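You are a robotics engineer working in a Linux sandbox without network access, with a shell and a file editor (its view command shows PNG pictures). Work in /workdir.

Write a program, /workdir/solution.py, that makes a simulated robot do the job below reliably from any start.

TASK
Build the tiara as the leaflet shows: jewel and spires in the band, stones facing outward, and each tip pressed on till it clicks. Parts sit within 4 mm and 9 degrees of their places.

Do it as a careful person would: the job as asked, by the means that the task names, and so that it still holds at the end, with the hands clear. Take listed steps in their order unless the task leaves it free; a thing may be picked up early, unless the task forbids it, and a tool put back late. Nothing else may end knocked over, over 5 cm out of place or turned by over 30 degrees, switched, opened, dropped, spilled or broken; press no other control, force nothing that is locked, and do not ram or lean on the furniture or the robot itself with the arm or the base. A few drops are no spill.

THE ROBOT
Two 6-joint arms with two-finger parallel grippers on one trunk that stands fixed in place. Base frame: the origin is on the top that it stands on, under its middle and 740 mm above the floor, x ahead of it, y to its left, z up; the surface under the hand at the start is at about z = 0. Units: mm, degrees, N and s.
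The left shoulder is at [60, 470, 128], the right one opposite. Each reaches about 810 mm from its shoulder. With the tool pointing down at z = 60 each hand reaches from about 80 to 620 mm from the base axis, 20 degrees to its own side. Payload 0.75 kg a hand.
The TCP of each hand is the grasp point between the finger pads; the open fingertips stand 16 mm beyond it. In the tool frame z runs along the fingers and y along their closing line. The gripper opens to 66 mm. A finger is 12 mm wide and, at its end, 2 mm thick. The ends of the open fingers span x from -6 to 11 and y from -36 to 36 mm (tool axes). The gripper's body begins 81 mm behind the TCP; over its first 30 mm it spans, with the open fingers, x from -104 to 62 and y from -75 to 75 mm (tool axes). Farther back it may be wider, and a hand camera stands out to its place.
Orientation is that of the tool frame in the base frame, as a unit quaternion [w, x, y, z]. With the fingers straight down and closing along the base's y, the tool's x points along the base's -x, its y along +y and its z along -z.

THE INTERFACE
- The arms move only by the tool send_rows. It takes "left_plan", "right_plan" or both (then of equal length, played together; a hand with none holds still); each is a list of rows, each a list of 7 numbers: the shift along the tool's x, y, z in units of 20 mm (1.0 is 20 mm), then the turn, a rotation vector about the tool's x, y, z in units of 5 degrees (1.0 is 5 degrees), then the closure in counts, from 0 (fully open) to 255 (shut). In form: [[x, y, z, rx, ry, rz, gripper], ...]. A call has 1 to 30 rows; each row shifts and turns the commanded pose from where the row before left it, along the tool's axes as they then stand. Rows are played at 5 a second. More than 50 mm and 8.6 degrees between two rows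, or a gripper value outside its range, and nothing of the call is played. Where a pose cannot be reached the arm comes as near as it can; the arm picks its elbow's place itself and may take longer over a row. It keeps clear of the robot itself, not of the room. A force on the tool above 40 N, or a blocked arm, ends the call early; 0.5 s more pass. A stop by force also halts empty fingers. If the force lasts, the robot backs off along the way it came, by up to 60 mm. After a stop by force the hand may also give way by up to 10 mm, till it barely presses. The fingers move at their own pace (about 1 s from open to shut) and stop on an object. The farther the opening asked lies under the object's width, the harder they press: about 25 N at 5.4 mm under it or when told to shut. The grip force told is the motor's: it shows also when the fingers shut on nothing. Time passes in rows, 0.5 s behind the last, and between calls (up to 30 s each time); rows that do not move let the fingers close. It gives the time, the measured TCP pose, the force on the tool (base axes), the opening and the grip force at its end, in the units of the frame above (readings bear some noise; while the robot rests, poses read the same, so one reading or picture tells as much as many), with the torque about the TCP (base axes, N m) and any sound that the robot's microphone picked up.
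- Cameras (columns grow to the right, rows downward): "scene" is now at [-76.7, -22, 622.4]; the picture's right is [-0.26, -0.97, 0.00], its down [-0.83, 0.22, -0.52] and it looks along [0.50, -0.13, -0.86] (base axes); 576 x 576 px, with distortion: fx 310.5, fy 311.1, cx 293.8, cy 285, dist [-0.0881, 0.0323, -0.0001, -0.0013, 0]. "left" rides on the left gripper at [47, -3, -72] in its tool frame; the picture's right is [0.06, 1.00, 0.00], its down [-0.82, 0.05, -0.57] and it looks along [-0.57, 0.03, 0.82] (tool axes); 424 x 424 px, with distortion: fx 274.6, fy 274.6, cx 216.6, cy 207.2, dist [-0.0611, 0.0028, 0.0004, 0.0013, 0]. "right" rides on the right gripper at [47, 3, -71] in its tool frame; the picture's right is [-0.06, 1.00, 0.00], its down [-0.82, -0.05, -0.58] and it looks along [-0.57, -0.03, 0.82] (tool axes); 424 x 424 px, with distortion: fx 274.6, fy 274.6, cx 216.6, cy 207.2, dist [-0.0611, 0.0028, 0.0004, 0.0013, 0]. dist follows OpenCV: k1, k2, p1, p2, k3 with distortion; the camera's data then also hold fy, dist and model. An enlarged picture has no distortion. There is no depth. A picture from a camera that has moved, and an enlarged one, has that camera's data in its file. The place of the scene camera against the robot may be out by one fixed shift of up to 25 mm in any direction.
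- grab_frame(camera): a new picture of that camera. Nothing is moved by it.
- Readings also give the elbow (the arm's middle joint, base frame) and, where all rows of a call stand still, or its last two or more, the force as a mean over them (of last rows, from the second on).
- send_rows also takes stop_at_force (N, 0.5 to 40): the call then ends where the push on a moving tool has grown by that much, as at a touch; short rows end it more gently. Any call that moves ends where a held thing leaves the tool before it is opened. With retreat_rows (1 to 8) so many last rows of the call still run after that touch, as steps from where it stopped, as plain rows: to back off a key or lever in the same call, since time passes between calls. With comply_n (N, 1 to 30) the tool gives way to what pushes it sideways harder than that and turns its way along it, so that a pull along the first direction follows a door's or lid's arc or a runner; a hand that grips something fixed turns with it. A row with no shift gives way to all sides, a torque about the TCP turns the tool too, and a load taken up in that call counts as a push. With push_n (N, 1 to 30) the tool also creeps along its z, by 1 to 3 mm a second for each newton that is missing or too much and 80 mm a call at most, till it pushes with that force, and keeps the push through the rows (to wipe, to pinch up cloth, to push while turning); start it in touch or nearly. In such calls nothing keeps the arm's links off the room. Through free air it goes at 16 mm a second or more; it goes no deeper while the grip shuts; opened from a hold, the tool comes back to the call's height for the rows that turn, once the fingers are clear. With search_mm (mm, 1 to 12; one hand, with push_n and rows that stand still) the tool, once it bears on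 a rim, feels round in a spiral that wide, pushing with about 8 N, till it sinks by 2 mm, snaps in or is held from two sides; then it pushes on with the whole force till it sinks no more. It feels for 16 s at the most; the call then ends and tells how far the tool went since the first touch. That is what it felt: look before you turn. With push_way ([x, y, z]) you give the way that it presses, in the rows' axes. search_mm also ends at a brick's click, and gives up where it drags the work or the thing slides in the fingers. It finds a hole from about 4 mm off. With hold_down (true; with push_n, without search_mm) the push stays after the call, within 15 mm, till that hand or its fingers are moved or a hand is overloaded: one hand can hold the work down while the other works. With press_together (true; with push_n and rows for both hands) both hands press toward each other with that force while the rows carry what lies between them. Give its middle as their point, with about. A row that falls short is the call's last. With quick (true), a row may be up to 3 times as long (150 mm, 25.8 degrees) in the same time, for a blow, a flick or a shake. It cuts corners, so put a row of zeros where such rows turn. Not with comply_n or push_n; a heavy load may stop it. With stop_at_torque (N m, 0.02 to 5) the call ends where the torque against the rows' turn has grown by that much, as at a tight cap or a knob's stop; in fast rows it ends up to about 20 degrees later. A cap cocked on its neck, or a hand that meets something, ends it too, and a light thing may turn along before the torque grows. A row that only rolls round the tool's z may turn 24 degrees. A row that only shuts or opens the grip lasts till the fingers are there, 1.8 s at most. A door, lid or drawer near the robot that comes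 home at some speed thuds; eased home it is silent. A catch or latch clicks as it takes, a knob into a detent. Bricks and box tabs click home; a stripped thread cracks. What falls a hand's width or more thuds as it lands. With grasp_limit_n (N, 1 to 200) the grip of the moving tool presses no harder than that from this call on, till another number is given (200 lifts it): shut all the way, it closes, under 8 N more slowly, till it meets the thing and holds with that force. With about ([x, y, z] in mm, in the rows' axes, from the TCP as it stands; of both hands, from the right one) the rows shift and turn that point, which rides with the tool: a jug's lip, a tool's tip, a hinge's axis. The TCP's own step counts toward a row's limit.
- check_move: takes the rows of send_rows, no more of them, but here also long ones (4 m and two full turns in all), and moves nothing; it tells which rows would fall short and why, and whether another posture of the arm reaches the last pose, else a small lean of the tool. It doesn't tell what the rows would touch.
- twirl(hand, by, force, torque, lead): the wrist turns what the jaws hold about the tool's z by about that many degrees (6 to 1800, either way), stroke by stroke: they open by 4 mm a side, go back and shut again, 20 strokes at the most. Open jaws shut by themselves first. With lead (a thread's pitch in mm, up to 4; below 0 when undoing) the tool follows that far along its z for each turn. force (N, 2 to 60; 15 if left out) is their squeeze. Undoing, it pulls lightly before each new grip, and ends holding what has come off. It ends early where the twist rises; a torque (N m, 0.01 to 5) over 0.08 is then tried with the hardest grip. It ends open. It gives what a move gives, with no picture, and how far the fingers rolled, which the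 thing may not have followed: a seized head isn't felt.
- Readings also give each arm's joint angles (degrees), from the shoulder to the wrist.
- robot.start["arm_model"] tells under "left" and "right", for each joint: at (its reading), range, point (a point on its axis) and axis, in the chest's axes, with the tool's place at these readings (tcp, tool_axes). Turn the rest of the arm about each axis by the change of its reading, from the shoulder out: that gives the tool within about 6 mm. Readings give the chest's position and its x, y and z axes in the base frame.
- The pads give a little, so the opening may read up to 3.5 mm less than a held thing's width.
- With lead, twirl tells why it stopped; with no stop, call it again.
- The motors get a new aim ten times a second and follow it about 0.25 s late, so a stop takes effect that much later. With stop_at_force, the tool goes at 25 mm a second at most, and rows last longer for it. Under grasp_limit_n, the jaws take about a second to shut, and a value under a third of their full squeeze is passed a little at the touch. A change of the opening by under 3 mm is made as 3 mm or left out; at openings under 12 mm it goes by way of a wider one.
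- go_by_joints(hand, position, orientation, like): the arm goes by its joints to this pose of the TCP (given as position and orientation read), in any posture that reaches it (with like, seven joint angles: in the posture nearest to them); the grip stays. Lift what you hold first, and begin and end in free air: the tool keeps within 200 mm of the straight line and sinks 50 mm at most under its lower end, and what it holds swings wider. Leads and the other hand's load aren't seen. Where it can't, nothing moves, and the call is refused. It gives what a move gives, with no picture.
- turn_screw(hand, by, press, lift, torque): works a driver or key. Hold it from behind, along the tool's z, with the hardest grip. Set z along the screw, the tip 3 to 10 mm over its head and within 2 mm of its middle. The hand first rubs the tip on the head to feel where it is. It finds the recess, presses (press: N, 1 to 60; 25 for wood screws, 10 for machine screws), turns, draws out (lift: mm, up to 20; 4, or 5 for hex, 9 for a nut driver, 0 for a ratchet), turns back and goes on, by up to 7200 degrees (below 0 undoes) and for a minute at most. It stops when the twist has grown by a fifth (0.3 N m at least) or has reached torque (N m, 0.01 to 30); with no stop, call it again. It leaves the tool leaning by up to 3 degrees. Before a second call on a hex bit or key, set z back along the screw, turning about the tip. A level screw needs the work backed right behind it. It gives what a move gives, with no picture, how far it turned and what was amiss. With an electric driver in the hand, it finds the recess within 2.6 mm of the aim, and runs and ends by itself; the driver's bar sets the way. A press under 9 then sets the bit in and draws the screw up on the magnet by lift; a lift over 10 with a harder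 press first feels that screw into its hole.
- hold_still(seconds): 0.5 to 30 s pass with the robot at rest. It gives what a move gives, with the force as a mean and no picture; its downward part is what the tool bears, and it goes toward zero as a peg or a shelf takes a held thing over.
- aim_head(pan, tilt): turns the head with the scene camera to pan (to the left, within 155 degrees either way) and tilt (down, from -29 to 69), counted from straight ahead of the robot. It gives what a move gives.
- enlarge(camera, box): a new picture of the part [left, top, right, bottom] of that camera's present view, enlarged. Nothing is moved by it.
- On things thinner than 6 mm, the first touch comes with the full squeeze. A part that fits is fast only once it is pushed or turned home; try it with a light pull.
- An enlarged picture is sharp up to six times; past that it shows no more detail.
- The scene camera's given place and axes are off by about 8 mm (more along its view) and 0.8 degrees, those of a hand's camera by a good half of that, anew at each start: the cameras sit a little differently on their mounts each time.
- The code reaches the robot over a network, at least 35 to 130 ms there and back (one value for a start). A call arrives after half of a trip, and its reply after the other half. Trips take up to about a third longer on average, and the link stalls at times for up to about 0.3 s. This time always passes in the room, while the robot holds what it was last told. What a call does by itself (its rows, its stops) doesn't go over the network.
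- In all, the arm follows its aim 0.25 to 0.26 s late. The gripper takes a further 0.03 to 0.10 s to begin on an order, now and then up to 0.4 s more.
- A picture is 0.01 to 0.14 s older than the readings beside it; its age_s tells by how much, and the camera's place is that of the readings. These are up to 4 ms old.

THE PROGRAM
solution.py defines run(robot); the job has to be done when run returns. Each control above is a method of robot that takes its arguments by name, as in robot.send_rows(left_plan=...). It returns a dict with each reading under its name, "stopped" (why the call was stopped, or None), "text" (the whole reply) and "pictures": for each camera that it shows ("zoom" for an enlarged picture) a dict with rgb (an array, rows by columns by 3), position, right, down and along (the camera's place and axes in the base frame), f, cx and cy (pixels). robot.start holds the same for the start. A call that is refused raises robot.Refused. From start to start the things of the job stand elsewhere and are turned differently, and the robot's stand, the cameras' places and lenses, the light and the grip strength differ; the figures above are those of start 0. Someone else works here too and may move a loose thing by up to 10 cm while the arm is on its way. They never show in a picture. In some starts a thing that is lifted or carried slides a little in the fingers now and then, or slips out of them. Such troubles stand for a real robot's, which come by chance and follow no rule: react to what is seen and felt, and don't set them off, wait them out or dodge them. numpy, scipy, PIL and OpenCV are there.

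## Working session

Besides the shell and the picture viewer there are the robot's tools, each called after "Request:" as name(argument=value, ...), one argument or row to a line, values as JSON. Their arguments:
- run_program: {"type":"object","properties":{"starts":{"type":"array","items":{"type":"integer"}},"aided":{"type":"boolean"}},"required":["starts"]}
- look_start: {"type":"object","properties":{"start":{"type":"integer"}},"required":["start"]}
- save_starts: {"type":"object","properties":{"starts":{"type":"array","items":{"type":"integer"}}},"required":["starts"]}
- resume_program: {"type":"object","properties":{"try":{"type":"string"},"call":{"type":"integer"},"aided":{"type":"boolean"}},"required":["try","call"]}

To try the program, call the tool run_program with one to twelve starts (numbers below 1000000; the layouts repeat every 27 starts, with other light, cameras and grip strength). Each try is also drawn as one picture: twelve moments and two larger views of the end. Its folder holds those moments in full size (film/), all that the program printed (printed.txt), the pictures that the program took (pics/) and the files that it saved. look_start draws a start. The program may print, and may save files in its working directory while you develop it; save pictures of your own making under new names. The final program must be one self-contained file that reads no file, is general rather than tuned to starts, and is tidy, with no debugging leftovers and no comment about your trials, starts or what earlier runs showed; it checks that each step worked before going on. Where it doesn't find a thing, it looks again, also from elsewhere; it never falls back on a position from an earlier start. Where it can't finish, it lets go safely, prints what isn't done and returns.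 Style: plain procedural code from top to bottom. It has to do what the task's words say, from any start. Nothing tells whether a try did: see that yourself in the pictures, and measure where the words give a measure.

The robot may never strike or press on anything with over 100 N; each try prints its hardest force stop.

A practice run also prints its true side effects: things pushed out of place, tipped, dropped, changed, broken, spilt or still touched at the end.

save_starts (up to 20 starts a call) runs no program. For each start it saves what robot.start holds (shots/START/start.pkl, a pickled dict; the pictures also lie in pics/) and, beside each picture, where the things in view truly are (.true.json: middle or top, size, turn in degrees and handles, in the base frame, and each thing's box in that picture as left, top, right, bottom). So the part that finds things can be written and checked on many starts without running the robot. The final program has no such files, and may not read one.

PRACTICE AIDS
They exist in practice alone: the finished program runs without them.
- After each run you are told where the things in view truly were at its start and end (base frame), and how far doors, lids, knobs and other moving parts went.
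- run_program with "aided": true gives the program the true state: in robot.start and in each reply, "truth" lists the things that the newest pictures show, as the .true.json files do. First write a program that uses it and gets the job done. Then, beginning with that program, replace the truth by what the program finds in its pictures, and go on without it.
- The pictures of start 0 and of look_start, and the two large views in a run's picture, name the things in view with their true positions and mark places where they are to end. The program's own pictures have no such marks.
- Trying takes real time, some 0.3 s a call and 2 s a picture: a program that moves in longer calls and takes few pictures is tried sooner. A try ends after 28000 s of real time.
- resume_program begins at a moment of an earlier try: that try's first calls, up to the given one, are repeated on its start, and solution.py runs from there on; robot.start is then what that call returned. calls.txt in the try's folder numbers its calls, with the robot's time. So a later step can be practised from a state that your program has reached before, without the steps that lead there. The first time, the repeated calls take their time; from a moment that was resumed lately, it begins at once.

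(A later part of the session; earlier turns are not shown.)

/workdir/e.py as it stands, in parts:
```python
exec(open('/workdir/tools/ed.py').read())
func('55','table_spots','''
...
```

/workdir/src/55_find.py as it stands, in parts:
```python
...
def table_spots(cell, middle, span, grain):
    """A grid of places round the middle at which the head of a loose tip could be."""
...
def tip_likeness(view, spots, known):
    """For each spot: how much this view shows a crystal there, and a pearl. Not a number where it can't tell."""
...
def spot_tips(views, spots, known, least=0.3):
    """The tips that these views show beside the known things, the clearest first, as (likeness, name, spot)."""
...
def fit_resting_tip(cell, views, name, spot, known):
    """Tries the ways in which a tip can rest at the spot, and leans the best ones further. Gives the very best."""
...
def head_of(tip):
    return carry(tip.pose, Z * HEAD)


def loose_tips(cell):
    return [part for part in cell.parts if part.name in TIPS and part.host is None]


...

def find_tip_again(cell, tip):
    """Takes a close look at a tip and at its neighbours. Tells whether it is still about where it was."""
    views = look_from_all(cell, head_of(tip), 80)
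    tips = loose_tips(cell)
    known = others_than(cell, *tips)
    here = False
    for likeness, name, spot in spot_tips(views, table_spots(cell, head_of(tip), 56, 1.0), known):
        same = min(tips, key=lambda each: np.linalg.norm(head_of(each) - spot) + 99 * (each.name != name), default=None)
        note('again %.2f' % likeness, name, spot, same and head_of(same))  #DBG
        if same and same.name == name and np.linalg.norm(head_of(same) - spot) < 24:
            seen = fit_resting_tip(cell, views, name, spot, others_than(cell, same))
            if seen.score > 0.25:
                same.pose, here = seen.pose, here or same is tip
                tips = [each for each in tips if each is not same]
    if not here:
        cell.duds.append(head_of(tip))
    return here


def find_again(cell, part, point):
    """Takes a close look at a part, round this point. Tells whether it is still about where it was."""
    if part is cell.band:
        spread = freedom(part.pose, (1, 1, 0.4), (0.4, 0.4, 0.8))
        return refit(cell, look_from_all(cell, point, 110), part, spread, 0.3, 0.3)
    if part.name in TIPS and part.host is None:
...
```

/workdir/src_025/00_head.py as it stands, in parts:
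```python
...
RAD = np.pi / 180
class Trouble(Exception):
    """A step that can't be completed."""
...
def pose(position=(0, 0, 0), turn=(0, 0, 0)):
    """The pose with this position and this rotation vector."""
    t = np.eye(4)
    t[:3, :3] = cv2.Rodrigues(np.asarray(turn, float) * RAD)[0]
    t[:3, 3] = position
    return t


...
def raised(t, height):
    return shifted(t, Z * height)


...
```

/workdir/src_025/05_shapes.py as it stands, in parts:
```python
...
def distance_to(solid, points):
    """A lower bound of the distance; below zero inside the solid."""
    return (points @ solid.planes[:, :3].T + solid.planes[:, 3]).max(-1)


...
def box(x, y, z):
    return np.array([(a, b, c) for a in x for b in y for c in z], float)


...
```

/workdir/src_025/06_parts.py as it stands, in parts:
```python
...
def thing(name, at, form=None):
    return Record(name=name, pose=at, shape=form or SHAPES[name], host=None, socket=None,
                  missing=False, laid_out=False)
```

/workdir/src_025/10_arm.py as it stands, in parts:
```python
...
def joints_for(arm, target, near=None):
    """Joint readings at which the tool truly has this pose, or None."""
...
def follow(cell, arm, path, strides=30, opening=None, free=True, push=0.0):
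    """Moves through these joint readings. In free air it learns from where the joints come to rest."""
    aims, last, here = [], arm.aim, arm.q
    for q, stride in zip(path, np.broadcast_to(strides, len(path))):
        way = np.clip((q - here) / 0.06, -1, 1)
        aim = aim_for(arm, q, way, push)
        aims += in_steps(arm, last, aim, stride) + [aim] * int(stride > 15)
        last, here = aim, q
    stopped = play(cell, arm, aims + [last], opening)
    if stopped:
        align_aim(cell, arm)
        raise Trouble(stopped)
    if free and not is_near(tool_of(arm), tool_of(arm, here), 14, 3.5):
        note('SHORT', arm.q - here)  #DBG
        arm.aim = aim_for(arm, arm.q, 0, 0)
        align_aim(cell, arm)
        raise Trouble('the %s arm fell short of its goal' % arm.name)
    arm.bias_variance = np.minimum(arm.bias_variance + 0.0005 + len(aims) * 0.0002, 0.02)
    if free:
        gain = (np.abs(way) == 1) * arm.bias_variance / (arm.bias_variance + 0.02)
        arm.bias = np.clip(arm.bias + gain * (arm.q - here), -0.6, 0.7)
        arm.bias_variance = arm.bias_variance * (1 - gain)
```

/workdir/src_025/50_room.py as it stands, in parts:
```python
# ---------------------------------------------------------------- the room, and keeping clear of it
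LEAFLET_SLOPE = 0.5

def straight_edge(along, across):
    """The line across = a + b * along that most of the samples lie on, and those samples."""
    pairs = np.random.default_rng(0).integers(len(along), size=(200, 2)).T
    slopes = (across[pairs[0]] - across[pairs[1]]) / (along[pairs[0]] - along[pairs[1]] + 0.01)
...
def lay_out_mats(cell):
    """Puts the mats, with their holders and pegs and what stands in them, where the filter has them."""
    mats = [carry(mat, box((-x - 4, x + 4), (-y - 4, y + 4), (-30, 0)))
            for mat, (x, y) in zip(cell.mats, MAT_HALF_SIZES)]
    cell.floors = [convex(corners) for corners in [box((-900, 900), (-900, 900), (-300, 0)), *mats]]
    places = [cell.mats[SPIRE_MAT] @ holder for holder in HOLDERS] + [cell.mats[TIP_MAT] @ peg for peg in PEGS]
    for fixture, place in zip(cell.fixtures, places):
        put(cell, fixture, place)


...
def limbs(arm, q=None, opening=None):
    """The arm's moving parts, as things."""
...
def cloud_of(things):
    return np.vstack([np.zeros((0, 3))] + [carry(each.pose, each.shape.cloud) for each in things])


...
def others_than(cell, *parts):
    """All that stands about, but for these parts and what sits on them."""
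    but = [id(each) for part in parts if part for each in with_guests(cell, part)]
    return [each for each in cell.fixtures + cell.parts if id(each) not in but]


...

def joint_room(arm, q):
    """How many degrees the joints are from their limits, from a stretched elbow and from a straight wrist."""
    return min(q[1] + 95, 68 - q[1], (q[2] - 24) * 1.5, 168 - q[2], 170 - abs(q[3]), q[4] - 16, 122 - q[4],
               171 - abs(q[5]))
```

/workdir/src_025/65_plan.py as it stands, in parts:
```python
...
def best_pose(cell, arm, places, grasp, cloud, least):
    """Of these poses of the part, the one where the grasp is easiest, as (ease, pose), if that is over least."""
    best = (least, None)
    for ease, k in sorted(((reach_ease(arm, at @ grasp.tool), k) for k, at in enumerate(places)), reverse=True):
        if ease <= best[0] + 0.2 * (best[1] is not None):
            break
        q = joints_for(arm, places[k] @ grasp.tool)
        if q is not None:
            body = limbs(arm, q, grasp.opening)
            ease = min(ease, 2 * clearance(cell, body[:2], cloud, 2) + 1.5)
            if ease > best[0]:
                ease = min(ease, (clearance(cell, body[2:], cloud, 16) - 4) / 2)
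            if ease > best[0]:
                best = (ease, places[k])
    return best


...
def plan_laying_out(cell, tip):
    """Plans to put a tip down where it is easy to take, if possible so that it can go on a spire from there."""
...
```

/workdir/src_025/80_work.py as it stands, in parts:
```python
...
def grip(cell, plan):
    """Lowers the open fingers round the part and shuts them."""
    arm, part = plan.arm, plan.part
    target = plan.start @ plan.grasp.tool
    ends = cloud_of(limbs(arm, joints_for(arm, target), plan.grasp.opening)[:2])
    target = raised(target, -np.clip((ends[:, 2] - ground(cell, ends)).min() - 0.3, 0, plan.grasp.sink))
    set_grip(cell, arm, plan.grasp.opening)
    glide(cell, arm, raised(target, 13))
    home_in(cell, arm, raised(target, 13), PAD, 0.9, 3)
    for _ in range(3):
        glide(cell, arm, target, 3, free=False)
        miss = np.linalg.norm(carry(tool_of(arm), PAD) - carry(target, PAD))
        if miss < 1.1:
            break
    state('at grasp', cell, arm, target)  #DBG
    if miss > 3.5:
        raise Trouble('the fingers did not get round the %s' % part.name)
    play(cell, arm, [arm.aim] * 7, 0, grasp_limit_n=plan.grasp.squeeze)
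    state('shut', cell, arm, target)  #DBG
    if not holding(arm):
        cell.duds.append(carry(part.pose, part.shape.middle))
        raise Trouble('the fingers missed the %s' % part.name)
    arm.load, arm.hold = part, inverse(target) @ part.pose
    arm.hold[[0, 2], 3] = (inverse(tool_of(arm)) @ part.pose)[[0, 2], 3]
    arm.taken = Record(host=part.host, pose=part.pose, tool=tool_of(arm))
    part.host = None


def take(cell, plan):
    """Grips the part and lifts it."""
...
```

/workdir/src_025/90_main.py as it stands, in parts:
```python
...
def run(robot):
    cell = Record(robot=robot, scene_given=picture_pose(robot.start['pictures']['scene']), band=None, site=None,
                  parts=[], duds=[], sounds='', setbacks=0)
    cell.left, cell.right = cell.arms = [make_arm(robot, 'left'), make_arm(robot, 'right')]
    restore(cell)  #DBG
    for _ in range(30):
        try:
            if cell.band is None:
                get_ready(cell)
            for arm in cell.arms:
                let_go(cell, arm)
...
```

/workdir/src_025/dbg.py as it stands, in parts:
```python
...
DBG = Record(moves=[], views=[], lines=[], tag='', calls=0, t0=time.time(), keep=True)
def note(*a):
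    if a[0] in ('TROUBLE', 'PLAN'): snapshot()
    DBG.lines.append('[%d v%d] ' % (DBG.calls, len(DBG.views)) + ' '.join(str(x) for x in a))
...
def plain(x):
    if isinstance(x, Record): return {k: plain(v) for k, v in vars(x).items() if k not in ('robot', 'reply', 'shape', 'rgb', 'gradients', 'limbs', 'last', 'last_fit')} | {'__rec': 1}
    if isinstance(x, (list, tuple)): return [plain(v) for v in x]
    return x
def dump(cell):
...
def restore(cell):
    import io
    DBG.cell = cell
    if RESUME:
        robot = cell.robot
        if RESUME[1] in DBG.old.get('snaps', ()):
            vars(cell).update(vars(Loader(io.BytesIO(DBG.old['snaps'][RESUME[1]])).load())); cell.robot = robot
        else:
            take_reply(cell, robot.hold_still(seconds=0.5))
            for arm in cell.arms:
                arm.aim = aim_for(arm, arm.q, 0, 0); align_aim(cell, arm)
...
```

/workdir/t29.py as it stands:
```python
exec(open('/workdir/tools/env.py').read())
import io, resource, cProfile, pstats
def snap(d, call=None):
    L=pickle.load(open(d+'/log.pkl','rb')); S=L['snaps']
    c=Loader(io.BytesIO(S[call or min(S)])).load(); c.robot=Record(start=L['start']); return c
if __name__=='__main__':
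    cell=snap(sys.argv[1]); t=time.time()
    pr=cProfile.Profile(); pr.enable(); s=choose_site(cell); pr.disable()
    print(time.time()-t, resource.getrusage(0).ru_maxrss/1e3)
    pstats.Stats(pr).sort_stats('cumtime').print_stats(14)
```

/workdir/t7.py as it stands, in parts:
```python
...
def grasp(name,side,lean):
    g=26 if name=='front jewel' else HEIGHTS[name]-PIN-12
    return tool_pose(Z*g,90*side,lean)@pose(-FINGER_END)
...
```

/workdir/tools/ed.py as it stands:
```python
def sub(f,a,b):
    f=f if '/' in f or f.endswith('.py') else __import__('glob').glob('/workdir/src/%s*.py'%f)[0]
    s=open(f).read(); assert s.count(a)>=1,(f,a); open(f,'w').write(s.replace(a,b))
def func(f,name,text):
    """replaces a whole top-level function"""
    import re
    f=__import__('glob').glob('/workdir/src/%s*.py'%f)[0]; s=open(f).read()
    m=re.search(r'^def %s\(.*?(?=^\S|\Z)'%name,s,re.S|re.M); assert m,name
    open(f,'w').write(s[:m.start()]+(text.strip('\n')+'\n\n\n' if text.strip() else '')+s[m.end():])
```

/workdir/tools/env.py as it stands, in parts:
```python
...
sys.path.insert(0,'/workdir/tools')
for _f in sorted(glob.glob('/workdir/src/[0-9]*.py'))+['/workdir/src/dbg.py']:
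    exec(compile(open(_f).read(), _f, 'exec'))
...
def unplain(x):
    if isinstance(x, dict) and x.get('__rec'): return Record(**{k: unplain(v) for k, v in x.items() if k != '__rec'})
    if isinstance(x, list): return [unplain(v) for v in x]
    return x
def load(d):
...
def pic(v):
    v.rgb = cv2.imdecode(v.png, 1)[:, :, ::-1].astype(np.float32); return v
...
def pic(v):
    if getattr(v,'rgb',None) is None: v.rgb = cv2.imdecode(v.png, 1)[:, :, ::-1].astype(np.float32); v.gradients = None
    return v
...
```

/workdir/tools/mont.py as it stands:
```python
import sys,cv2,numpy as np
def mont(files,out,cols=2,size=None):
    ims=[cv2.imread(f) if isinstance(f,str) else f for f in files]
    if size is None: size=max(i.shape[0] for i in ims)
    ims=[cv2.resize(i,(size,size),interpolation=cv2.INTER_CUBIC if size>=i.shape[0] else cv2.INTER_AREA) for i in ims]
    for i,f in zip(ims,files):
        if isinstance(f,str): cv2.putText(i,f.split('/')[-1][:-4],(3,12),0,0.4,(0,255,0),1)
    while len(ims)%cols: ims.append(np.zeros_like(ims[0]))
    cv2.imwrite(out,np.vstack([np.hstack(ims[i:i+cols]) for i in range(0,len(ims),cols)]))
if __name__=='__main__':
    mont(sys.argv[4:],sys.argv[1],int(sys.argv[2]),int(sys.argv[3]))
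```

```bash
cd /workdir; export OMP_NUM_THREADS=1; sed -n 548,566p runs/025_start49/notes.txt | cut -c1-220; sed -n 645,657p runs/025_start52/notes.txt | cut -c1-220; cat tools/fits.py; python tools/fits.py runs/025_start49 s300 v325 v326 v327 v328 v329 v330 v331 v333; cp v/s.png v/a.png;  python tools/fits.py runs/025_start52 s300 v375 v376 v377 v378 v380 v381 v383 v386 v639 v574; cp v/s.png v/b.png
```

```text
[729 v325] PLAN crystal tip right ease 2.4 opening 24 lean [29, 59] [ 253.72 -418.79    6.99] [181.43 -67.04  71.13]
[736 v328] again 0.84 crystal tip [ 258.57 -383.99   16.  ] [ 255.57 -409.99    7.  ]
[736 v328] again 0.69 crystal tip [ 258.57 -405.99    8.  ] [ 255.57 -409.99    7.  ]
[736 v328] rests 284 crystal tip [(0, 170, 21, 0.33), (3, -175, 9, 0.35), (149, 68, -9, 0.22), (89, 42, -11, 0.21), (89, 87, -13, 0.19)]
[736 v328] PLAN crystal tip right ease 5.0 opening 24 lean [15, 15] [ 256.66 -408.53   -0.77] [181.43 -67.04  71.13]
[741 v331] again 0.92 crystal tip [ 255.61 -409.52    8.  ] [ 256.61 -408.52    8.23]
[741 v331] rests 285 crystal tip [(90, 78, 82, 0.46), (90, 76, 75, 0.44), (89, 78, 70, 0.48), (89, 78, 70, 0.48), (91, -102, 23, 0.29)]
[741 v331] again 0.34 crystal tip [ 283.61 -421.52    8.  ] [ 290.64 -416.63    7.13]
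[741 v331] rests 286 crystal tip [(90, -156, -30, 0.17), (89, 156, -31, 0.15), (89, 67, -39, 0.11), (79, 69, -39, 0.16), (90, 176, -40, 0.14)]
[741 v331] PLAN crystal tip right ease 2.4 opening 24 lean [30, 59] [ 254.01 -418.7     7.6 ] [181.43 -67.04  71.13]
[746 v334] again 0.84 crystal tip [ 258.81 -383.88   16.  ] [ 255.81 -409.88    7.6 ]
[746 v334] again 0.72 crystal tip [ 258.81 -405.88    8.  ] [ 255.81 -409.88    7.6 ]
[746 v334] rests 287 crystal tip [(0, -174, 21, 0.33), (1, -162, 6, 0.34), (149, 70, 0, 0.25), (89, 43, -9, 0.21), (89, 86, -13, 0.19)]
[746 v334] PLAN crystal tip right ease 5.0 opening 24 lean [14, 15] [ 256.45 -408.54   -0.83] [181.43 -67.04  71.13]
[751 v337] again 0.92 crystal tip [ 255.41 -409.55    8.  ] [ 256.41 -408.55    8.17]
[751 v337] rests 288 crystal tip [(89, 78, 85, 0.47), (89, 77, 84, 0.47), (88, 78, 73, 0.49), (88, 78, 73, 0.48), (90, -102, 28, 0.3)]
[751 v337] again 0.33 crystal tip [ 283.41 -421.55    8.  ] [ 290.64 -416.63    7.13]
[751 v337] rests 289 crystal tip [(90, -157, -33, 0.16), (79, 113, -37, 0.17), (89, 117, -38, 0.11), (89, 148, -38, 0.13), (149, 57, -40, 0.11)]
[751 v337] TROUBLE the crystal tip is hard to make out
[920 v375] PLAN crystal tip right ease 2.3 opening 19 lean [14, 15] [ 259.19 -282.3     6.83] [ 347.3  -384.8    14.92]
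[927 v378] again 0.80 crystal tip [ 254.88 -275.4     8.  ] [ 254.88 -274.4     6.79]
[927 v378] rests 336 crystal tip [(0, -141, 36, 0.38), (102, -54, 28, 0.36), (148, -50, 28, 0.31), (10, -58, 20, 0.38), (148, -50, 17, 0.32)]
[927 v378] PLAN crystal tip right ease 4.4 opening 24 lean [35, 35] [ 253.83 -273.98   -0.54] [ 347.3 -393.8    8. ]
[933 v381] again 0.74 crystal tip [ 254.79 -276.02    8.  ] [ 253.79 -274.02    8.46]
[933 v381] rests 337 crystal tip [(111, -55, 47, 0.41), (12, -159, 25, 0.39), (0, 170, 22, 0.33), (161, 2, 15, 0.32), (89, -62, 14, 0.29)]
[933 v381] PLAN crystal tip right ease 2.3 opening 24 lean [15, 15] [ 249.06 -266.76   11.96] [ 347.3  -384.8    14.92]
[939 v384] again 0.72 crystal tip [ 255.8  -276.68    8.  ] [ 253.8  -273.68    8.69]
[939 v384] rests 338 crystal tip [(90, 120, 35, 0.36), (92, 120, 24, 0.37), (90, -59, 23, 0.31), (0, 169, 22, 0.34), (7, 178, 19, 0.4)]
[939 v384] PLAN crystal tip right ease 1.7 opening 19 lean [14, 15] [ 259.38 -282.13    6.7 ] [ 347.3  -384.8    14.92]
[946 v387] again 0.79 crystal tip [ 254.78 -274.39    8.  ] [ 254.78 -274.39    6.64]
[946 v387] rests 339 crystal tip [(0, -162, 36, 0.38), (100, -55, 34, 0.38), (149, -51, 30, 0.32), (10, -63, 22, 0.39), (90, -58, 17, 0.3)]
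[946 v387] TROUBLE the crystal tip is hard to make out
# usage: fits.py RUN fit ids... [-vID view ids] -> v/s.png
exec(open('/workdir/tools/env.py').read())
ims=[]; size=400
for a in sys.argv[1:]:
    if a.startswith('runs'): cell,V,M=load(a)
    elif a[0]=='s': size=int(a[1:])
    elif a[0]=='v': im=pic(V[int(a[1:])]).rgb[:,:,::-1].astype(np.uint8).copy(); cv2.putText(im,a,(3,16),0,.6,(0,255,255),1); ims.append(im)
    else: ims+=draw(V,*[cell.fits[int(b)] for b in a.split('+')],k=1)
ims=[cv2.resize(i,(size,size),interpolation=cv2.INTER_AREA) for i in ims]; c=min(len(ims),1600//size)
ims+=[0*ims[0]]*(-len(ims)%c)
cv2.imwrite('/workdir/v/s.png',np.vstack([np.hstack(ims[i:i+c]) for i in range(0,len(ims),c)]))
```

View /workdir/v/a.png

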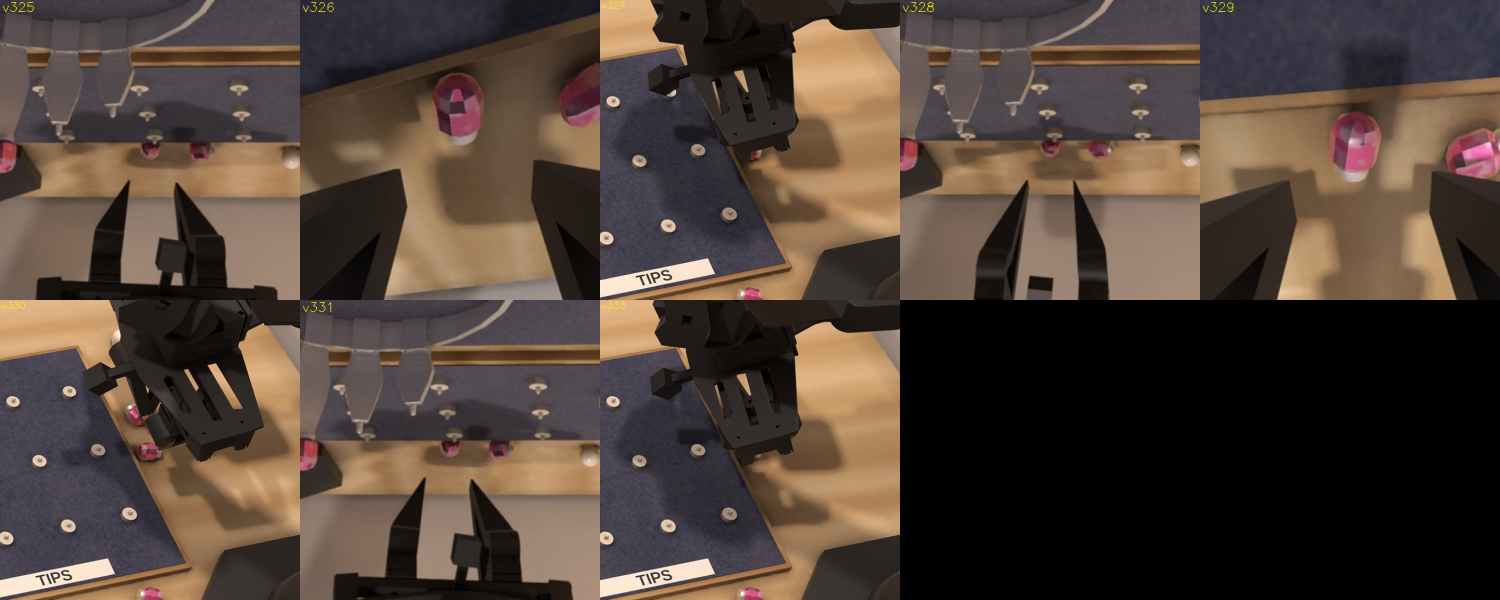

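View /workdir/v/b.png

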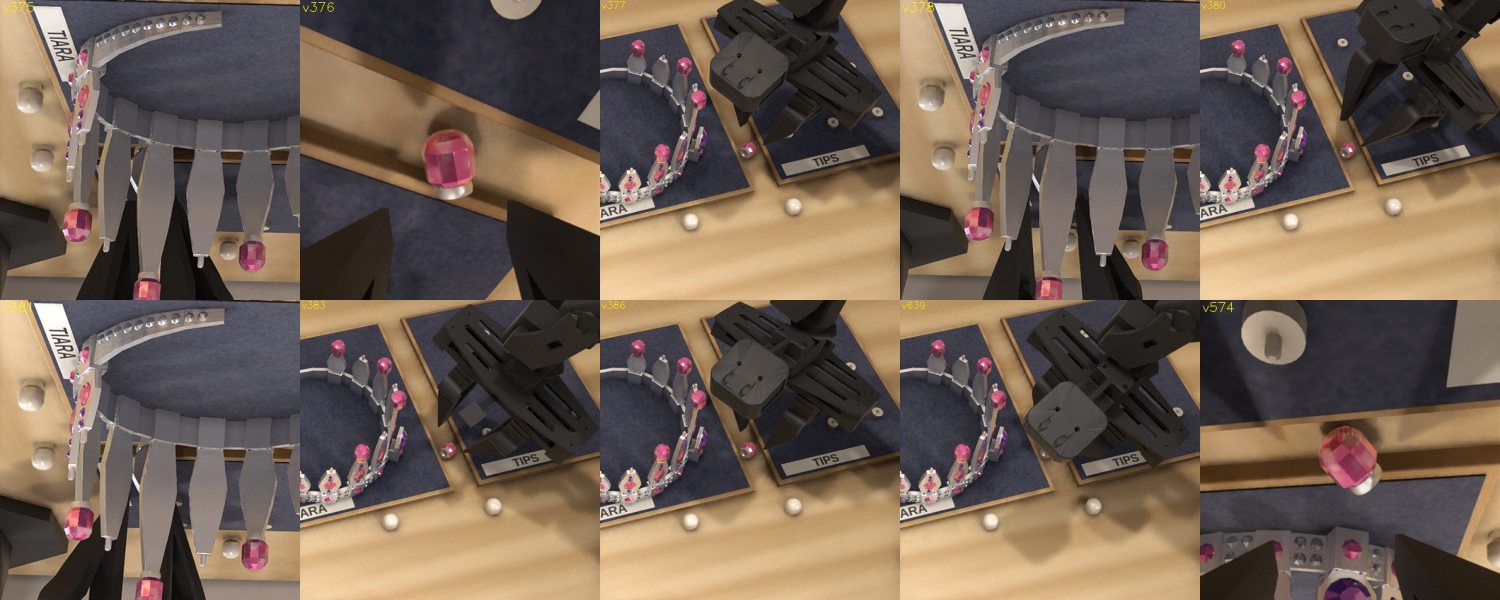

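```bash
cd /workdir; export OMP_NUM_THREADS=1; grep -nE -B8 "did not get round" runs/025_start46/notes.txt | cut -c1-220; grep -nE -B8 "did not get round" runs/025_start47/notes.txt | cut -c1-220; grep -nE -B6 "not where" runs/025_start46/notes.txt | cut -c1-220
```

```text
569-[774 v341] press 2.0 24 [-0.59 -0.98  0.24] F [-2.5 -1.7 13.3] w 12.7
570-[780 v344] fit 307 crystal tip views [341, 342, 343] n [172, 155, 124] score 0.40 moved [-0.02 -0.42  0.46 -0.37 -0.48  0.07] slack 0.41
571-[780 v344] SITS True [-0.02 -0.42  0.46 -0.37 -0.48  0.07]
572-[780 v344] PLAN crystal tip right ease 4.4 opening 24 lean [0, 0] [ 232.66 -420.03    6.89] [ 342.8  -336.01   14.92]
573-[788 v347] again 0.85 crystal tip [ 234.26 -409.17    8.  ] [ 234.26 -411.17    6.95]
574-[788 v347] rests 308 crystal tip [(89, 80, 82, 0.45), (90, 79, 78, 0.44), (88, 80, 65, 0.45), (88, 80, 65, 0.45), (91, -99, 11, 0.27)]
575-[791 v347] home_in 1 [0.91 0.08 0.22]
576-[794 v347] at grasp err [ 1.77  0.88  3.68  0.37 -0.42  0.15] F [-1.6 -2.7 23.2] w 24.2 2.1 q [ 17. -17. 151.   2.  44. 112.]
577:[794 v347] TROUBLE the fingers did not get round the crystal tip
720-[1001 v396] press 1.8 24 [ 0.94 -1.48  0.24] F [-0.7  1.1 10.7] w 12.8
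721-[1007 v399] fit 349 pearl tip views [396, 397, 398] n [153, 130, 129] score 0.60 moved [ 0.26 -0.39  0.63 -0.65  0.02  0.05] slack 0.35
722-[1007 v399] SITS True [ 0.26 -0.39  0.63 -0.65  0.02  0.05]
723-[1007 v399] PLAN pearl tip right ease 4.3 opening 19 lean [0, 0] [ 386.31 -276.53    6.91] [ 289.51 -289.3    15.  ]
724-[1014 v402] again 0.40 pearl tip [ 391.36 -270.08    8.  ] [ 391.36 -269.08    6.97]
725-[1014 v402] rests 350 pearl tip [(90, 49, 106, 0.45), (90, 49, 103, 0.44), (90, 49, 86, 0.45), (90, 49, 86, 0.45), (0, -157, 29, 0.33)]
726-[1016 v402] home_in 0 [-0.15 -0.11 -0.47]
727-[1019 v402] at grasp err [-0.68 -0.18  4.25  0.07  0.17 -0.12] F [ 0.9  1.3 15.3] w 18.8 0.7 q [ 29.  17. 108.   5.  57. -17.]
728:[1019 v402] TROUBLE the fingers did not get round the pearl tip
719-[1031 v447] press 2.2 24 [ 0.18 -0.71  2.46] F [ 1.   0.1 10.9] w 12.7
720-[1032 v447] TEXT heard: snap
721-[1032 v447] press 1.3 28 [-0.29 -0.46 -0.28] F [ 2.   0.1 14.2] w 12.7
722-[1038 v450] fit 366 crystal tip views [447, 448, 449] n [158, 155, 107] score 0.48 moved [ 0.11  0.44  0.25 -0.37  0.14 -0.42] slack 0.28
723-[1038 v450] SITS True [ 0.11  0.44  0.25 -0.37  0.14 -0.42]
724-[1038 v450] PLAN pearl tip right ease 5.0 opening 24 lean [14, 15] [ 291.65 -306.97    7.98] [ 208.23 -148.24   81.04]
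725:[1045 v453] TROUBLE the pearl tip is not where it was
```

```bash
cd /workdir; export OMP_NUM_THREADS=1; python tools/fits.py runs/025_start46 s320 v345 v347 v348 v349 v450 v451 v452 v453 v454 v455; cp v/s.png v/a.png;  python tools/fits.py runs/025_start47 s320 v400 v402 v403 v404 v401; cp v/s.png v/b.png; python - <<'E'
import cv2,numpy as np
cv2.imwrite('/workdir/v/a.png',np.vstack([cv2.imread('/workdir/v/a.png'),cv2.imread('/workdir/v/b.png')]))
E
grep -nE -A14 "\[1045 " runs/025_start46/notes.txt | cut -c1-160 | head -5; grep -nE "tip 0|PLAN" runs/025_start46/notes.txt | cut -c1-140 | tail -32
```

```text
725:[1045 v453] TROUBLE the pearl tip is not where it was
726-[1052 v457] cal right 608 735 rms 0.10 surprise 12.0 True
727-[1053 v458] cal None 702 755 rms 0.07 surprise 0.8 True
728-[1054 v459] cal None 911 921 rms 0.07 surprise 2.0 True
729-[1055 v460] cal None 688 758 rms 0.07 surprise 2.8 True
572:[780 v344] PLAN crystal tip right ease 4.4 opening 24 lean [0, 0] [ 232.66 -420.03    6.89] [ 342.8  -336.01   14.92]
594:[857 v405] tip 0.92 1.00 crystal tip [ 114.5 -134.5    8. ]
596:[857 v405] tip 0.91 1.25 pearl tip [ 291.5 -307.    16. ]
598:[857 v405] tip 0.90 1.02 crystal tip [ 234.5 -410.5    8. ]
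600:[857 v405] tip 0.88 0.98 crystal tip [ 153.5 -148.    16. ]
602:[857 v405] tip 0.81 1.18 pearl tip [ 141.5 -269.5    8. ]
604:[857 v405] tip 0.67 0.76 pearl tip [ 414.5 -268.     8. ]
606:[857 v405] tip 0.65 0.77 pearl tip [ 315.5 -230.5    8. ]
608:[857 v405] tip 0.32 0.22 pearl tip [ 161.  -257.5   16. ]
610:[857 v405] tip 0.32 0.27 pearl tip [ 161.  -332.5   16. ]
612:[857 v405] tip 0.30 0.21 pearl tip [ 161. -277.   16.]
614:[857 v405] tip 0.30 0.22 pearl tip [159.5 -32.5  16. ]
615:[857 v405] PLAN crystal tip right ease 4.5 opening 24 lean [0, 0] [ 232.84 -419.91    6.92] [ 289.51 -339.3    14.92]
622:[877 v408] PLAN crystal tip right ease 3.6 opening 24 lean [38, 52] [ 289.51 -339.3    14.92] [202.45 -69.68  70.99]
651:[918 v420] PLAN crystal tip right ease 4.2 opening 24 lean [15, 15] [ 109.71 -125.89    6.83] [ 297.3  -334.8    14.92]
658:[937 v423] PLAN crystal tip right ease 4.0 opening 24 lean [45, 44] [ 297.3  -334.8    14.92] [ 281.6  -175.07   53.14]
687:[977 v435] PLAN crystal tip right ease 4.8 opening 24 lean [30, 30] [ 142.73 -144.67   14.79] [ 342.8  -336.01   14.92]
694:[997 v438] PLAN crystal tip right ease 4.0 opening 24 lean [45, 44] [ 342.8  -336.01   14.92] [244.22 -36.63  53.07]
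724:[1038 v450] PLAN pearl tip right ease 5.0 opening 24 lean [14, 15] [ 291.65 -306.97    7.98] [ 208.23 -148.24   81.04]
742:[1106 v511] tip 0.84 1.17 pearl tip [ 348.5 -295.    16. ]
744:[1106 v511] tip 0.83 1.20 pearl tip [ 141.5 -269.5    8. ]
746:[1106 v511] tip 0.71 0.81 pearl tip [ 414.5 -268.     8. ]
748:[1106 v511] tip 0.65 0.78 pearl tip [ 315.5 -229.     8. ]
750:[1106 v511] tip 0.31 0.28 pearl tip [ 161.  -332.5   16. ]
752:[1106 v511] tip 0.31 0.27 pearl tip [ 161.  -257.5   16. ]
754:[1106 v511] tip 0.30 0.21 pearl tip [ 161. -277.   16.]
756:[1106 v511] tip 0.30 0.20 pearl tip [ 90.5 120.5  16. ]
757:[1106 v511] PLAN pearl tip right ease 5.0 opening 24 lean [15, 15] [ 141.05 -268.74   -0.06] [ 208.17 -148.14   81.24]
787:[1145 v523] PLAN pearl tip right ease 5.0 opening 24 lean [14, 14] [ 348.79 -294.51    7.96] [193.63 -96.06  81.37]
816:[1189 v535] PLAN pearl tip right ease 5.0 opening 24 lean [15, 14] [ 413.13 -268.27   -0.31] [ 254.25 -175.64   62.43]
846:[1229 v547] PLAN pearl tip right ease 5.0 opening 24 lean [0, 0] [ 314.91 -238.06    6.87] [ 289.51 -339.3    15.  ]
853:[1249 v550] PLAN pearl tip right ease 3.6 opening 24 lean [38, 51] [ 289.51 -339.3    15.  ] [220.03 -49.41  62.19]
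```

View /workdir/v/a.png

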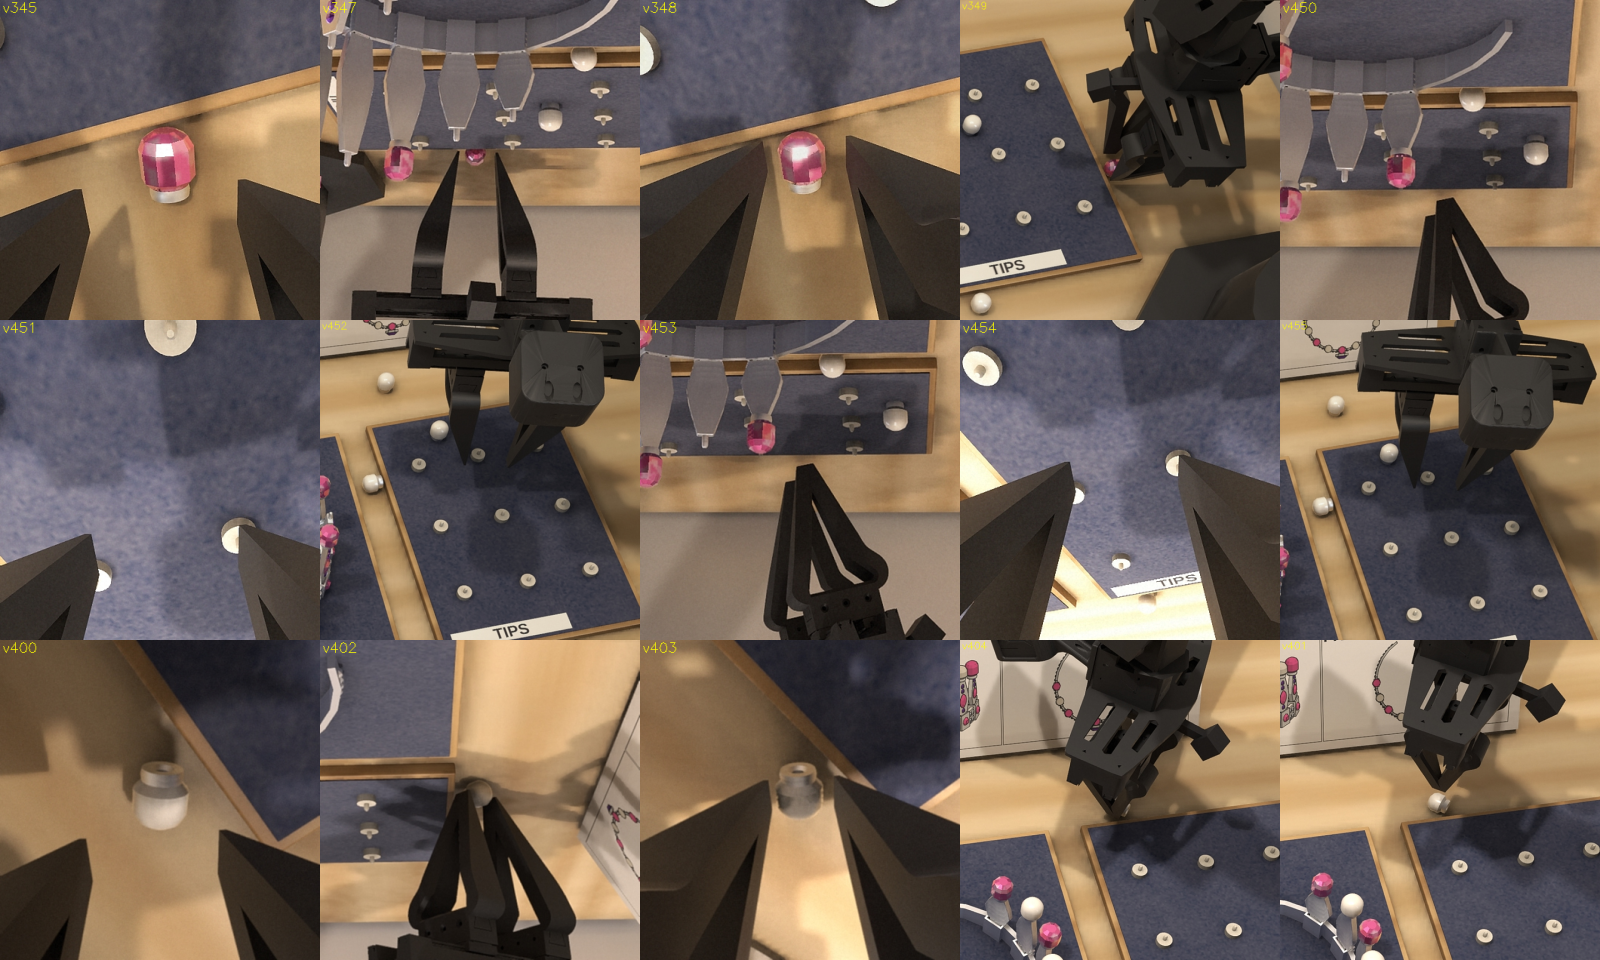

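```bash
cd /workdir; export OMP_NUM_THREADS=1; python - <<'E'
exec(open('tools/ed.py').read())
sub('50','''def joint_room(arm, q):''','''def wall_room(cell, arm, q):
    """How near the hand and the arm's links come to the fixed things."""
    points = cloud_of(limbs(arm, q)[4:])
    return min([distance_to(wall, points).min() for wall in cell.walls], default=np.inf)


def joint_room(arm, q):''')
sub('50','box((-x - 4, x + 4), (-y - 4, y + 4), (-30, 0))','box((-x - 5, x + 5), (-y - 5, y + 5), (-30, 0))')
sub('50','''keeping clear of it
LEAFLET_SLOPE = 0.5

def''','''keeping clear of it

LEAFLET_SLOPE = 0.5


def''')
sub('10','''    aims, last, here = [], arm.aim, arm.q
    for q, stride''','''    aims, last, here = [], arm.aim, arm.q
    if min(wall_room(cell, arm, q) for q in path) < min(wall_room(cell, arm, here) - 1, 2):
        raise Trouble('the %s arm has no room for its move' % arm.name)
    for q, stride''')
sub('65','''            if ease > best[0]:
                best = (ease, places[k])
''','''            if ease > best[0]:
                above = joints_for(arm, raised(places[k] @ grasp.tool, 36), q)
                ease = -1 if above is None else min(ease, (wall_room(cell, arm, above) - 6) / 2)
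            if ease > best[0]:
                best = (ease, places[k])
''')
sub('90','parts=[], duds=[],','parts=[], walls=[], duds=[],')
sub('06','missing=False, laid_out=False)','missing=False, laid_out=False, close_ups=[])')
func('55','find_tip_again','''
def find_tip_again(cell, tip):
    """Takes a close look at a tip and at its neighbours. Tells whether it is still about where it was.

    Earlier close looks count too, since one alone may not tell which way the tip points.
    """
    views = look_from_all(cell, head_of(tip), 80)
    close_up = min(views, key=lambda view: np.linalg.norm(view.pose[:3, 3] - head_of(tip)))
    views, tip.close_ups = views + tip.close_ups, tip.close_ups + [close_up]
    tips = loose_tips(cell)
    known, spots, here = others_than(cell, *tips), table_spots(cell, head_of(tip), 56, 1.0), False
    spots = spots[tip_likeness(close_up, spots, known).max(1) > 0.2]
    for likeness, name, spot in spot_tips(views, spots, known):
        same = min(tips, key=lambda each: np.linalg.norm(head_of(each) - spot) + 99 * (each.name != name), default=None)
        note('again %.2f' % likeness, name, spot, same and head_of(same))  #DBG
        if same and same.name == name and np.linalg.norm(head_of(same) - spot) < 24:
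            seen = fit_resting_tip(cell, views, name, spot, others_than(cell, same))
            if seen.score > 0.25:
                same.pose, here = seen.pose, here or same is tip
                tips = [each for each in tips if each is not same]
    if not here:
        cell.duds.append(head_of(tip))
    return here
''')
sub('80','    part.host = None\n\n\ndef take','    part.host, part.close_ups = None, []\n\n\ndef take')
sub('src/dbg.py',"'limbs', 'last', 'last_fit')","'limbs', 'last', 'last_fit', 'close_ups')")
sub('src/dbg.py',"        if isinstance(x, Record):\n            return","        if isinstance(x, Record):\n            if hasattr(x, 'rgb'): return 'view'\n            return")
sub('src/dbg.py',"cell.robot = robot\n        else","cell.robot = robot\n            for part in cell.parts: part.close_ups = []\n        else")
E
cat > t31.py <<'E'
exec(open('/workdir/t29.py').read().split("if __name__")[0])
def prep(d,call):
    c=snap(d,call)
    for p in c.parts: p.close_ups=[]
    return c
# tips: replay the close looks
for d,call,groups,xy in (('runs/025_start49',729,[325,328,331,334],(255.6,-410)),('runs/025_start49',813,[395],(255.6,-410)),('runs/025_start52',920,[375,378,381,384],(254.8,-274.4)),('runs/025_start52',1184,[567,570,573,576],(254.8,-274.4)),('runs/025_start52',1007,[445,448,451,454],(254.8,-274.4)),('runs/025_start52',1457,[691,694],(251,-478))):
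    _,V,M=load(d); c=prep(d,call)
    tip=min(loose_tips(c),key=lambda t:np.linalg.norm(head_of(t)[:2]-xy))
    print(d,call)
    for g in groups:
        look_from_all=lambda cell,p,s:[pic(V[i]) for i in range(g,g+3)]
        DBG.lines=[]; ok=find_tip_again(c,tip)
        print('  ',ok,[l[7:150] for l in DBG.lines if 'rests' in l][:1],[l[13:50] for l in DBG.lines if 'again' in l][:1])
c=prep('runs/025_start56',869)
tip=min(loose_tips(c),key=lambda t:np.linalg.norm(head_of(t)[:2]-(140,-311))); t=time.time()
p=plan_laying_out(c,tip); print(time.time()-t,p.ease,p.grasp.opening,[int(np.arccos(-(t @ p.grasp.tool)[2, 2]) / RAD) for t in (p.start, p.goal)],[wall_room(c,p.arm,joints_for(p.arm,raised(p.start@p.grasp.tool,h))) for h in (0,30,45)])
E
python t31.py
```

```text
runs/025_start49 729
   True ['rests 0 crystal tip [(90, 77, 55, 0.48), (90, 77, 53, 0.47), (93, 77, 50, 0.51), (93, 77, 50, 0.51), (0, 168, 22, 0.34)]'] ['0.81 crystal tip [ 256.57 -407.99    ']
   True ['rests 1 crystal tip [(90, 77, 115, 0.46), (90, 77, 108, 0.45), (92, 77, 98, 0.48), (92, 77, 97, 0.48), (11, 149, 26, 0.34)]'] ['0.89 crystal tip [ 256.27 -409.52    ']
   True ['rests 2 crystal tip [(91, 77, 137, 0.5), (90, 78, 131, 0.49), (92, 77, 119, 0.52), (92, 77, 119, 0.52), (0, 168, 31, 0.31)]'] ['0.85 crystal tip [ 257.02 -407.76    ']
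   True ['rests 3 crystal tip [(90, 77, 193, 0.48), (90, 78, 189, 0.47), (92, 77, 161, 0.49), (92, 77, 161, 0.49), (9, 154, 46, 0.33)]'] ['0.87 crystal tip [ 256.29 -409.36    ']
runs/025_start49 813
   True ['rests 4 crystal tip [(90, 77, 54, 0.47), (90, 77, 53, 0.47), (94, 77, 49, 0.51), (93, 77, 49, 0.51), (93, 77, 49, 0.51)]'] ['0.82 crystal tip [ 256.6  -407.91    ']
runs/025_start52 920
   True ['rests 5 crystal tip [(0, -139, 37, 0.38), (148, -50, 28, 0.31), (102, -54, 27, 0.36), (10, -58, 19, 0.38), (90, -54, 15, 0.29)]'] ['0.80 crystal tip [ 254.88 -275.4     ']
   True ['rests 6 crystal tip [(111, -54, 83, 0.44), (0, -162, 35, 0.33), (90, -59, 31, 0.31), (10, -61, 14, 0.32), (148, -50, 9, 0.27)]'] ['0.82 crystal tip [ 253.79 -274.02    ']
   True ['rests 7 crystal tip [(99, -58, 61, 0.35), (0, -151, 40, 0.33), (89, -61, 38, 0.3), (8, 174, 34, 0.34), (90, 117, 4, 0.26)]'] ['0.78 crystal tip [ 255.73 -275.82    ']
   True ['rests 8 crystal tip [(99, -58, 87, 0.37), (0, -155, 57, 0.34), (90, -60, 49, 0.31), (10, -66, 48, 0.35), (148, -50, 22, 0.27)]'] ['0.82 crystal tip [ 254.6  -274.32    ']
runs/025_start52 1184
   True ['rests 9 crystal tip [(148, -42, 25, 0.34), (10, -132, 13, 0.41), (141, -45, 13, 0.35), (149, -29, 9, 0.28), (0, -98, 6, 0.28)]'] ['0.98 crystal tip [ 253.94 -272.15    ']
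   True ['rests 10 crystal tip [(100, -57, 66, 0.4), (16, -108, 64, 0.47), (90, -62, 56, 0.35), (98, -60, 56, 0.38), (0, -113, 31, 0.33)]'] ['0.86 crystal tip [ 255.29 -275.09    ']
   True ['rests 11 crystal tip [(103, -58, 70, 0.38), (90, -63, 54, 0.33), (15, -114, 33, 0.35), (0, -115, 6, 0.26), (148, -40, -8, 0.24)]'] ['0.88 crystal tip [ 254.84 -274.53    ']
   True ['rests 12 crystal tip [(106, -57, 102, 0.4), (103, -59, 97, 0.39), (90, -62, 93, 0.36), (15, -109, 70, 0.39), (90, -69, 42, 0.3)]'] ['0.90 crystal tip [ 254.74 -274.63    ']
runs/025_start52 1007
   True ['rests 13 crystal tip [(0, -153, 37, 0.39), (101, -54, 33, 0.37), (148, -50, 27, 0.32), (10, -60, 23, 0.39), (90, -56, 18, 0.3)]'] ['0.81 crystal tip [ 254.69 -275.42    ']
   True ['rests 14 crystal tip [(111, -54, 72, 0.41), (90, -58, 39, 0.32), (0, -101, 36, 0.34), (9, -61, 29, 0.37), (148, -50, 23, 0.29)]'] ['0.87 crystal tip [ 254.87 -275.06    ']
   True ['rests 15 crystal tip [(112, -54, 119, 0.46), (90, -57, 59, 0.34), (0, -111, 49, 0.34), (10, -75, 48, 0.37), (148, -49, 31, 0.29)]'] ['0.87 crystal tip [ 254.67 -274.71    ']
   True ['rests 16 crystal tip [(97, -57, 73, 0.35), (89, -58, 66, 0.33), (10, -79, 50, 0.35), (0, -130, 48, 0.32), (148, -48, 8, 0.26)]'] ['0.84 crystal tip [ 254.78 -274.77    ']
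runs/025_start52 1457
   True ['rests 17 pearl tip [(0, -92, 98, 0.58), (5, -76, 83, 0.59), (158, -68, 46, 0.37), (150, -66, 42, 0.33), (89, 53, 41, 0.37)]'] ['0.58 pearl tip [ 251.03 -477.79    8.']
   True ['rests 18 pearl tip [(0, -68, 128, 0.55), (1, -69, 105, 0.56), (78, -38, 27, 0.33), (89, 48, 23, 0.3), (90, -35, 22, 0.29)]'] ['0.53 pearl tip [ 250.3  -477.64    8.']
0.27643752098083496 2.551578938868669 19 [20, 15] [np.float64(27.395110449059686), np.float64(45.73832562065343), np.float64(32.910525761358485)]
```

```bash
cd /workdir; export OMP_NUM_THREADS=1; cat > t32.py <<'E'
exec(open('/workdir/tools/env.py').read())
for d in sorted(glob.glob(sys.argv[1])):
    if not os.path.exists(d+'/log.pkl'): continue
    L=pickle.load(open(d+'/log.pkl','rb')); c=unplain(L['cell']); arms={a.name:a for a in c.arms}
    R=[]
    for m in L['moves']:
        pts=cloud_of(limbs(arms[m['arm']],m['q'])[4:]); ds=[distance_to(w,pts).min() for w in c.walls]
        R.append((round(min(ds)),int(np.argmin(ds)),m['call'],m['arm']))
    print(d[5:],sorted(R)[:3], 'Fmax %.0f'%max(np.linalg.norm(m['force']) for m in L['moves']))
E
python t32.py 'runs/025*'; tail -5 runs/025_start48/calls.txt | cut -c1-150; ls runs/025_start48; cat runs/025_start48/printed.txt | head
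```

```text
025_start45 [(18, 5, 970, 'right'), (18, 5, 971, 'right'), (21, 5, 967, 'right')] Fmax 20
025_start46 [(9, 8, 593, 'left'), (10, 8, 589, 'left'), (10, 8, 590, 'left')] Fmax 27
025_start47 [(11, 0, 708, 'right'), (11, 0, 709, 'right'), (12, 1, 115, 'right')] Fmax 18
025_start49 [(-5, 1, 696, 'right'), (-5, 1, 700, 'right'), (0, 1, 704, 'right')] Fmax 21
025_start50 [(12, 0, 951, 'right'), (12, 0, 952, 'right'), (12, 0, 953, 'right')] Fmax 18
025_start51 [(16, 0, 885, 'right'), (16, 0, 886, 'right'), (16, 0, 887, 'right')] Fmax 19
025_start52 [(14, 1, 1462, 'right'), (14, 1, 1466, 'right'), (24, 0, 686, 'right')] Fmax 21
025_start53 [(14, 1, 323, 'right'), (14, 1, 403, 'right'), (14, 1, 404, 'right')] Fmax 18
025_start55 [(13, 8, 687, 'right'), (14, 0, 1128, 'right'), (14, 8, 691, 'right')] Fmax 20
025_start56 [(-4, 1, 1090, 'right'), (-4, 1, 1091, 'right'), (-4, 1, 1095, 'right')] Fmax 23
025_start57 [(17, 1, 978, 'right'), (17, 1, 982, 'right'), (19, 1, 985, 'right')] Fmax 26
110 98.6 s enlarge
111 98.7 s enlarge
112 99.1 s enlarge
113 99.2 s enlarge
114 99.3 s enlarge
calls.txt
film
film.png
pics
printed.txt
solution.py
```

```bash
cd /workdir; export OMP_NUM_THREADS=1; cat > final.sh <<'E'
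#!/bin/bash
# builds the tidy program: final.sh [out]
cd /workdir; python - "${1:-solution.py}" <<'P'
import glob,re,sys
s='\n\n\n'.join(''.join(l for l in open(f) if '#DBG' not in l).strip('\n') for f in sorted(glob.glob('src/[0-9]*.py')))+'\n'
s=re.sub(r'\n{4,}','\n\n\n',s)
open(sys.argv[1],'w').write(s); compile(s,'solution.py','exec')
P
E
chmod +x final.sh; ./final.sh /tmp/final.py; cat > tools/lint.py <<'E'
import ast,re,sys,collections
s=open(sys.argv[1]).read(); t=ast.parse(s); L=s.split('\n')
print(len(L),'lines')
for i,l in enumerate(L,1):
    if len(l)>120: print('long',i,len(l),l.strip()[:60])
    if l!=l.rstrip(): print('trail',i)
loads=collections.Counter(n.id for n in ast.walk(t) if isinstance(n,ast.Name) and isinstance(n.ctx,ast.Load))
for n in t.body:
    names=[n.name] if isinstance(n,(ast.FunctionDef,ast.ClassDef)) else [a.asname or a.name for a in n.names] if isinstance(n,(ast.Import,ast.ImportFrom)) else [m.id for m in ast.walk(n) if isinstance(m,ast.Name) and isinstance(m.ctx,ast.Store)]
    for x in names:
        if not loads[x] and x not in('run','_'): print('unused',x)
    if isinstance(n,ast.FunctionDef):
        st={m.id for m in ast.walk(n) if isinstance(m,ast.Name) and isinstance(m.ctx,ast.Store)}|{a.arg for a in n.args.args}
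        ld={m.id for m in ast.walk(n) if isinstance(m,ast.Name) and isinstance(m.ctx,ast.Load)}
        if st-ld-{'_'}: print('unused local',n.name,st-ld-{'_'})
        if L[n.lineno-2] or L[n.lineno-3] and not L[n.lineno-3].startswith('#'): print('blank lines',n.name)
        # default arguments that no call overrides
        for k,a in enumerate(n.args.args[len(n.args.args)-len(n.args.defaults):],len(n.args.args)-len(n.args.defaults)):
            calls=[c for c in ast.walk(t) if isinstance(c,ast.Call) and getattr(c.func,'id','')==n.name]
            if not any(len(c.args)>k or any(isinstance(x,ast.Starred) for x in c.args) or any(w.arg==a.arg for w in c.keywords) for c in calls): print('default never changed',n.name,a.arg)
al={n.attr for n in ast.walk(t) if isinstance(n,ast.Attribute) and isinstance(n.ctx,ast.Load)}
ast_={n.attr for n in ast.walk(t) if isinstance(n,ast.Attribute) and isinstance(n.ctx,ast.Store)}|{k.arg for n in ast.walk(t) if isinstance(n,ast.Call) and getattr(n.func,'id','')=='Record' for k in n.keywords if k.arg}
print('attrs never read',ast_-al)
import builtins
defined={n.id for n in ast.walk(t) if isinstance(n,ast.Name) and isinstance(n.ctx,ast.Store)}|{n.name for n in ast.walk(t) if isinstance(n,(ast.FunctionDef,ast.ClassDef,ast.ExceptHandler))}|{a.arg for a in ast.walk(t) if isinstance(a,ast.arg)}|{a.asname or a.name for a in ast.walk(t) if isinstance(a,ast.alias)}|set(dir(builtins))
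print('undefined',set(loads)-defined)
E
python tools/lint.py /tmp/final.py
```

```text
2194 lines
long 937 129 RESTS = [(0, 0), (180, 0)] + [(90, azimuth) for azimuth in r
long 1185 126 part.missing = part.host is None or not refit(cell, look_at_
long 1242 123 if lack_of(cell, tip.name) and all(np.linalg.norm(head_of(ti
long 1340 121 lifted = [joints_for(arm, shifted(tool_of(arm, q), Z * rise)
long 1493 121 across = [grasp_at((0, aside, HEAD + along), azimuth, sign *
long 1694 122 rates[:, ERRORS_AT[arm.name]][:, -6:] = -arm.mount[:3, :3] @
long 2142 122 goals = [shifted(at, (spot - middle) * [1, 1, 0] + Z * (grou
unused local find_mats {'count'}
unused local joint_room {'arm'}
default never changed spot_tips least
unused local find_tip_again {'likeness'}
attrs never read {'doubt', 'reply', 'force'}
undefined set()
```

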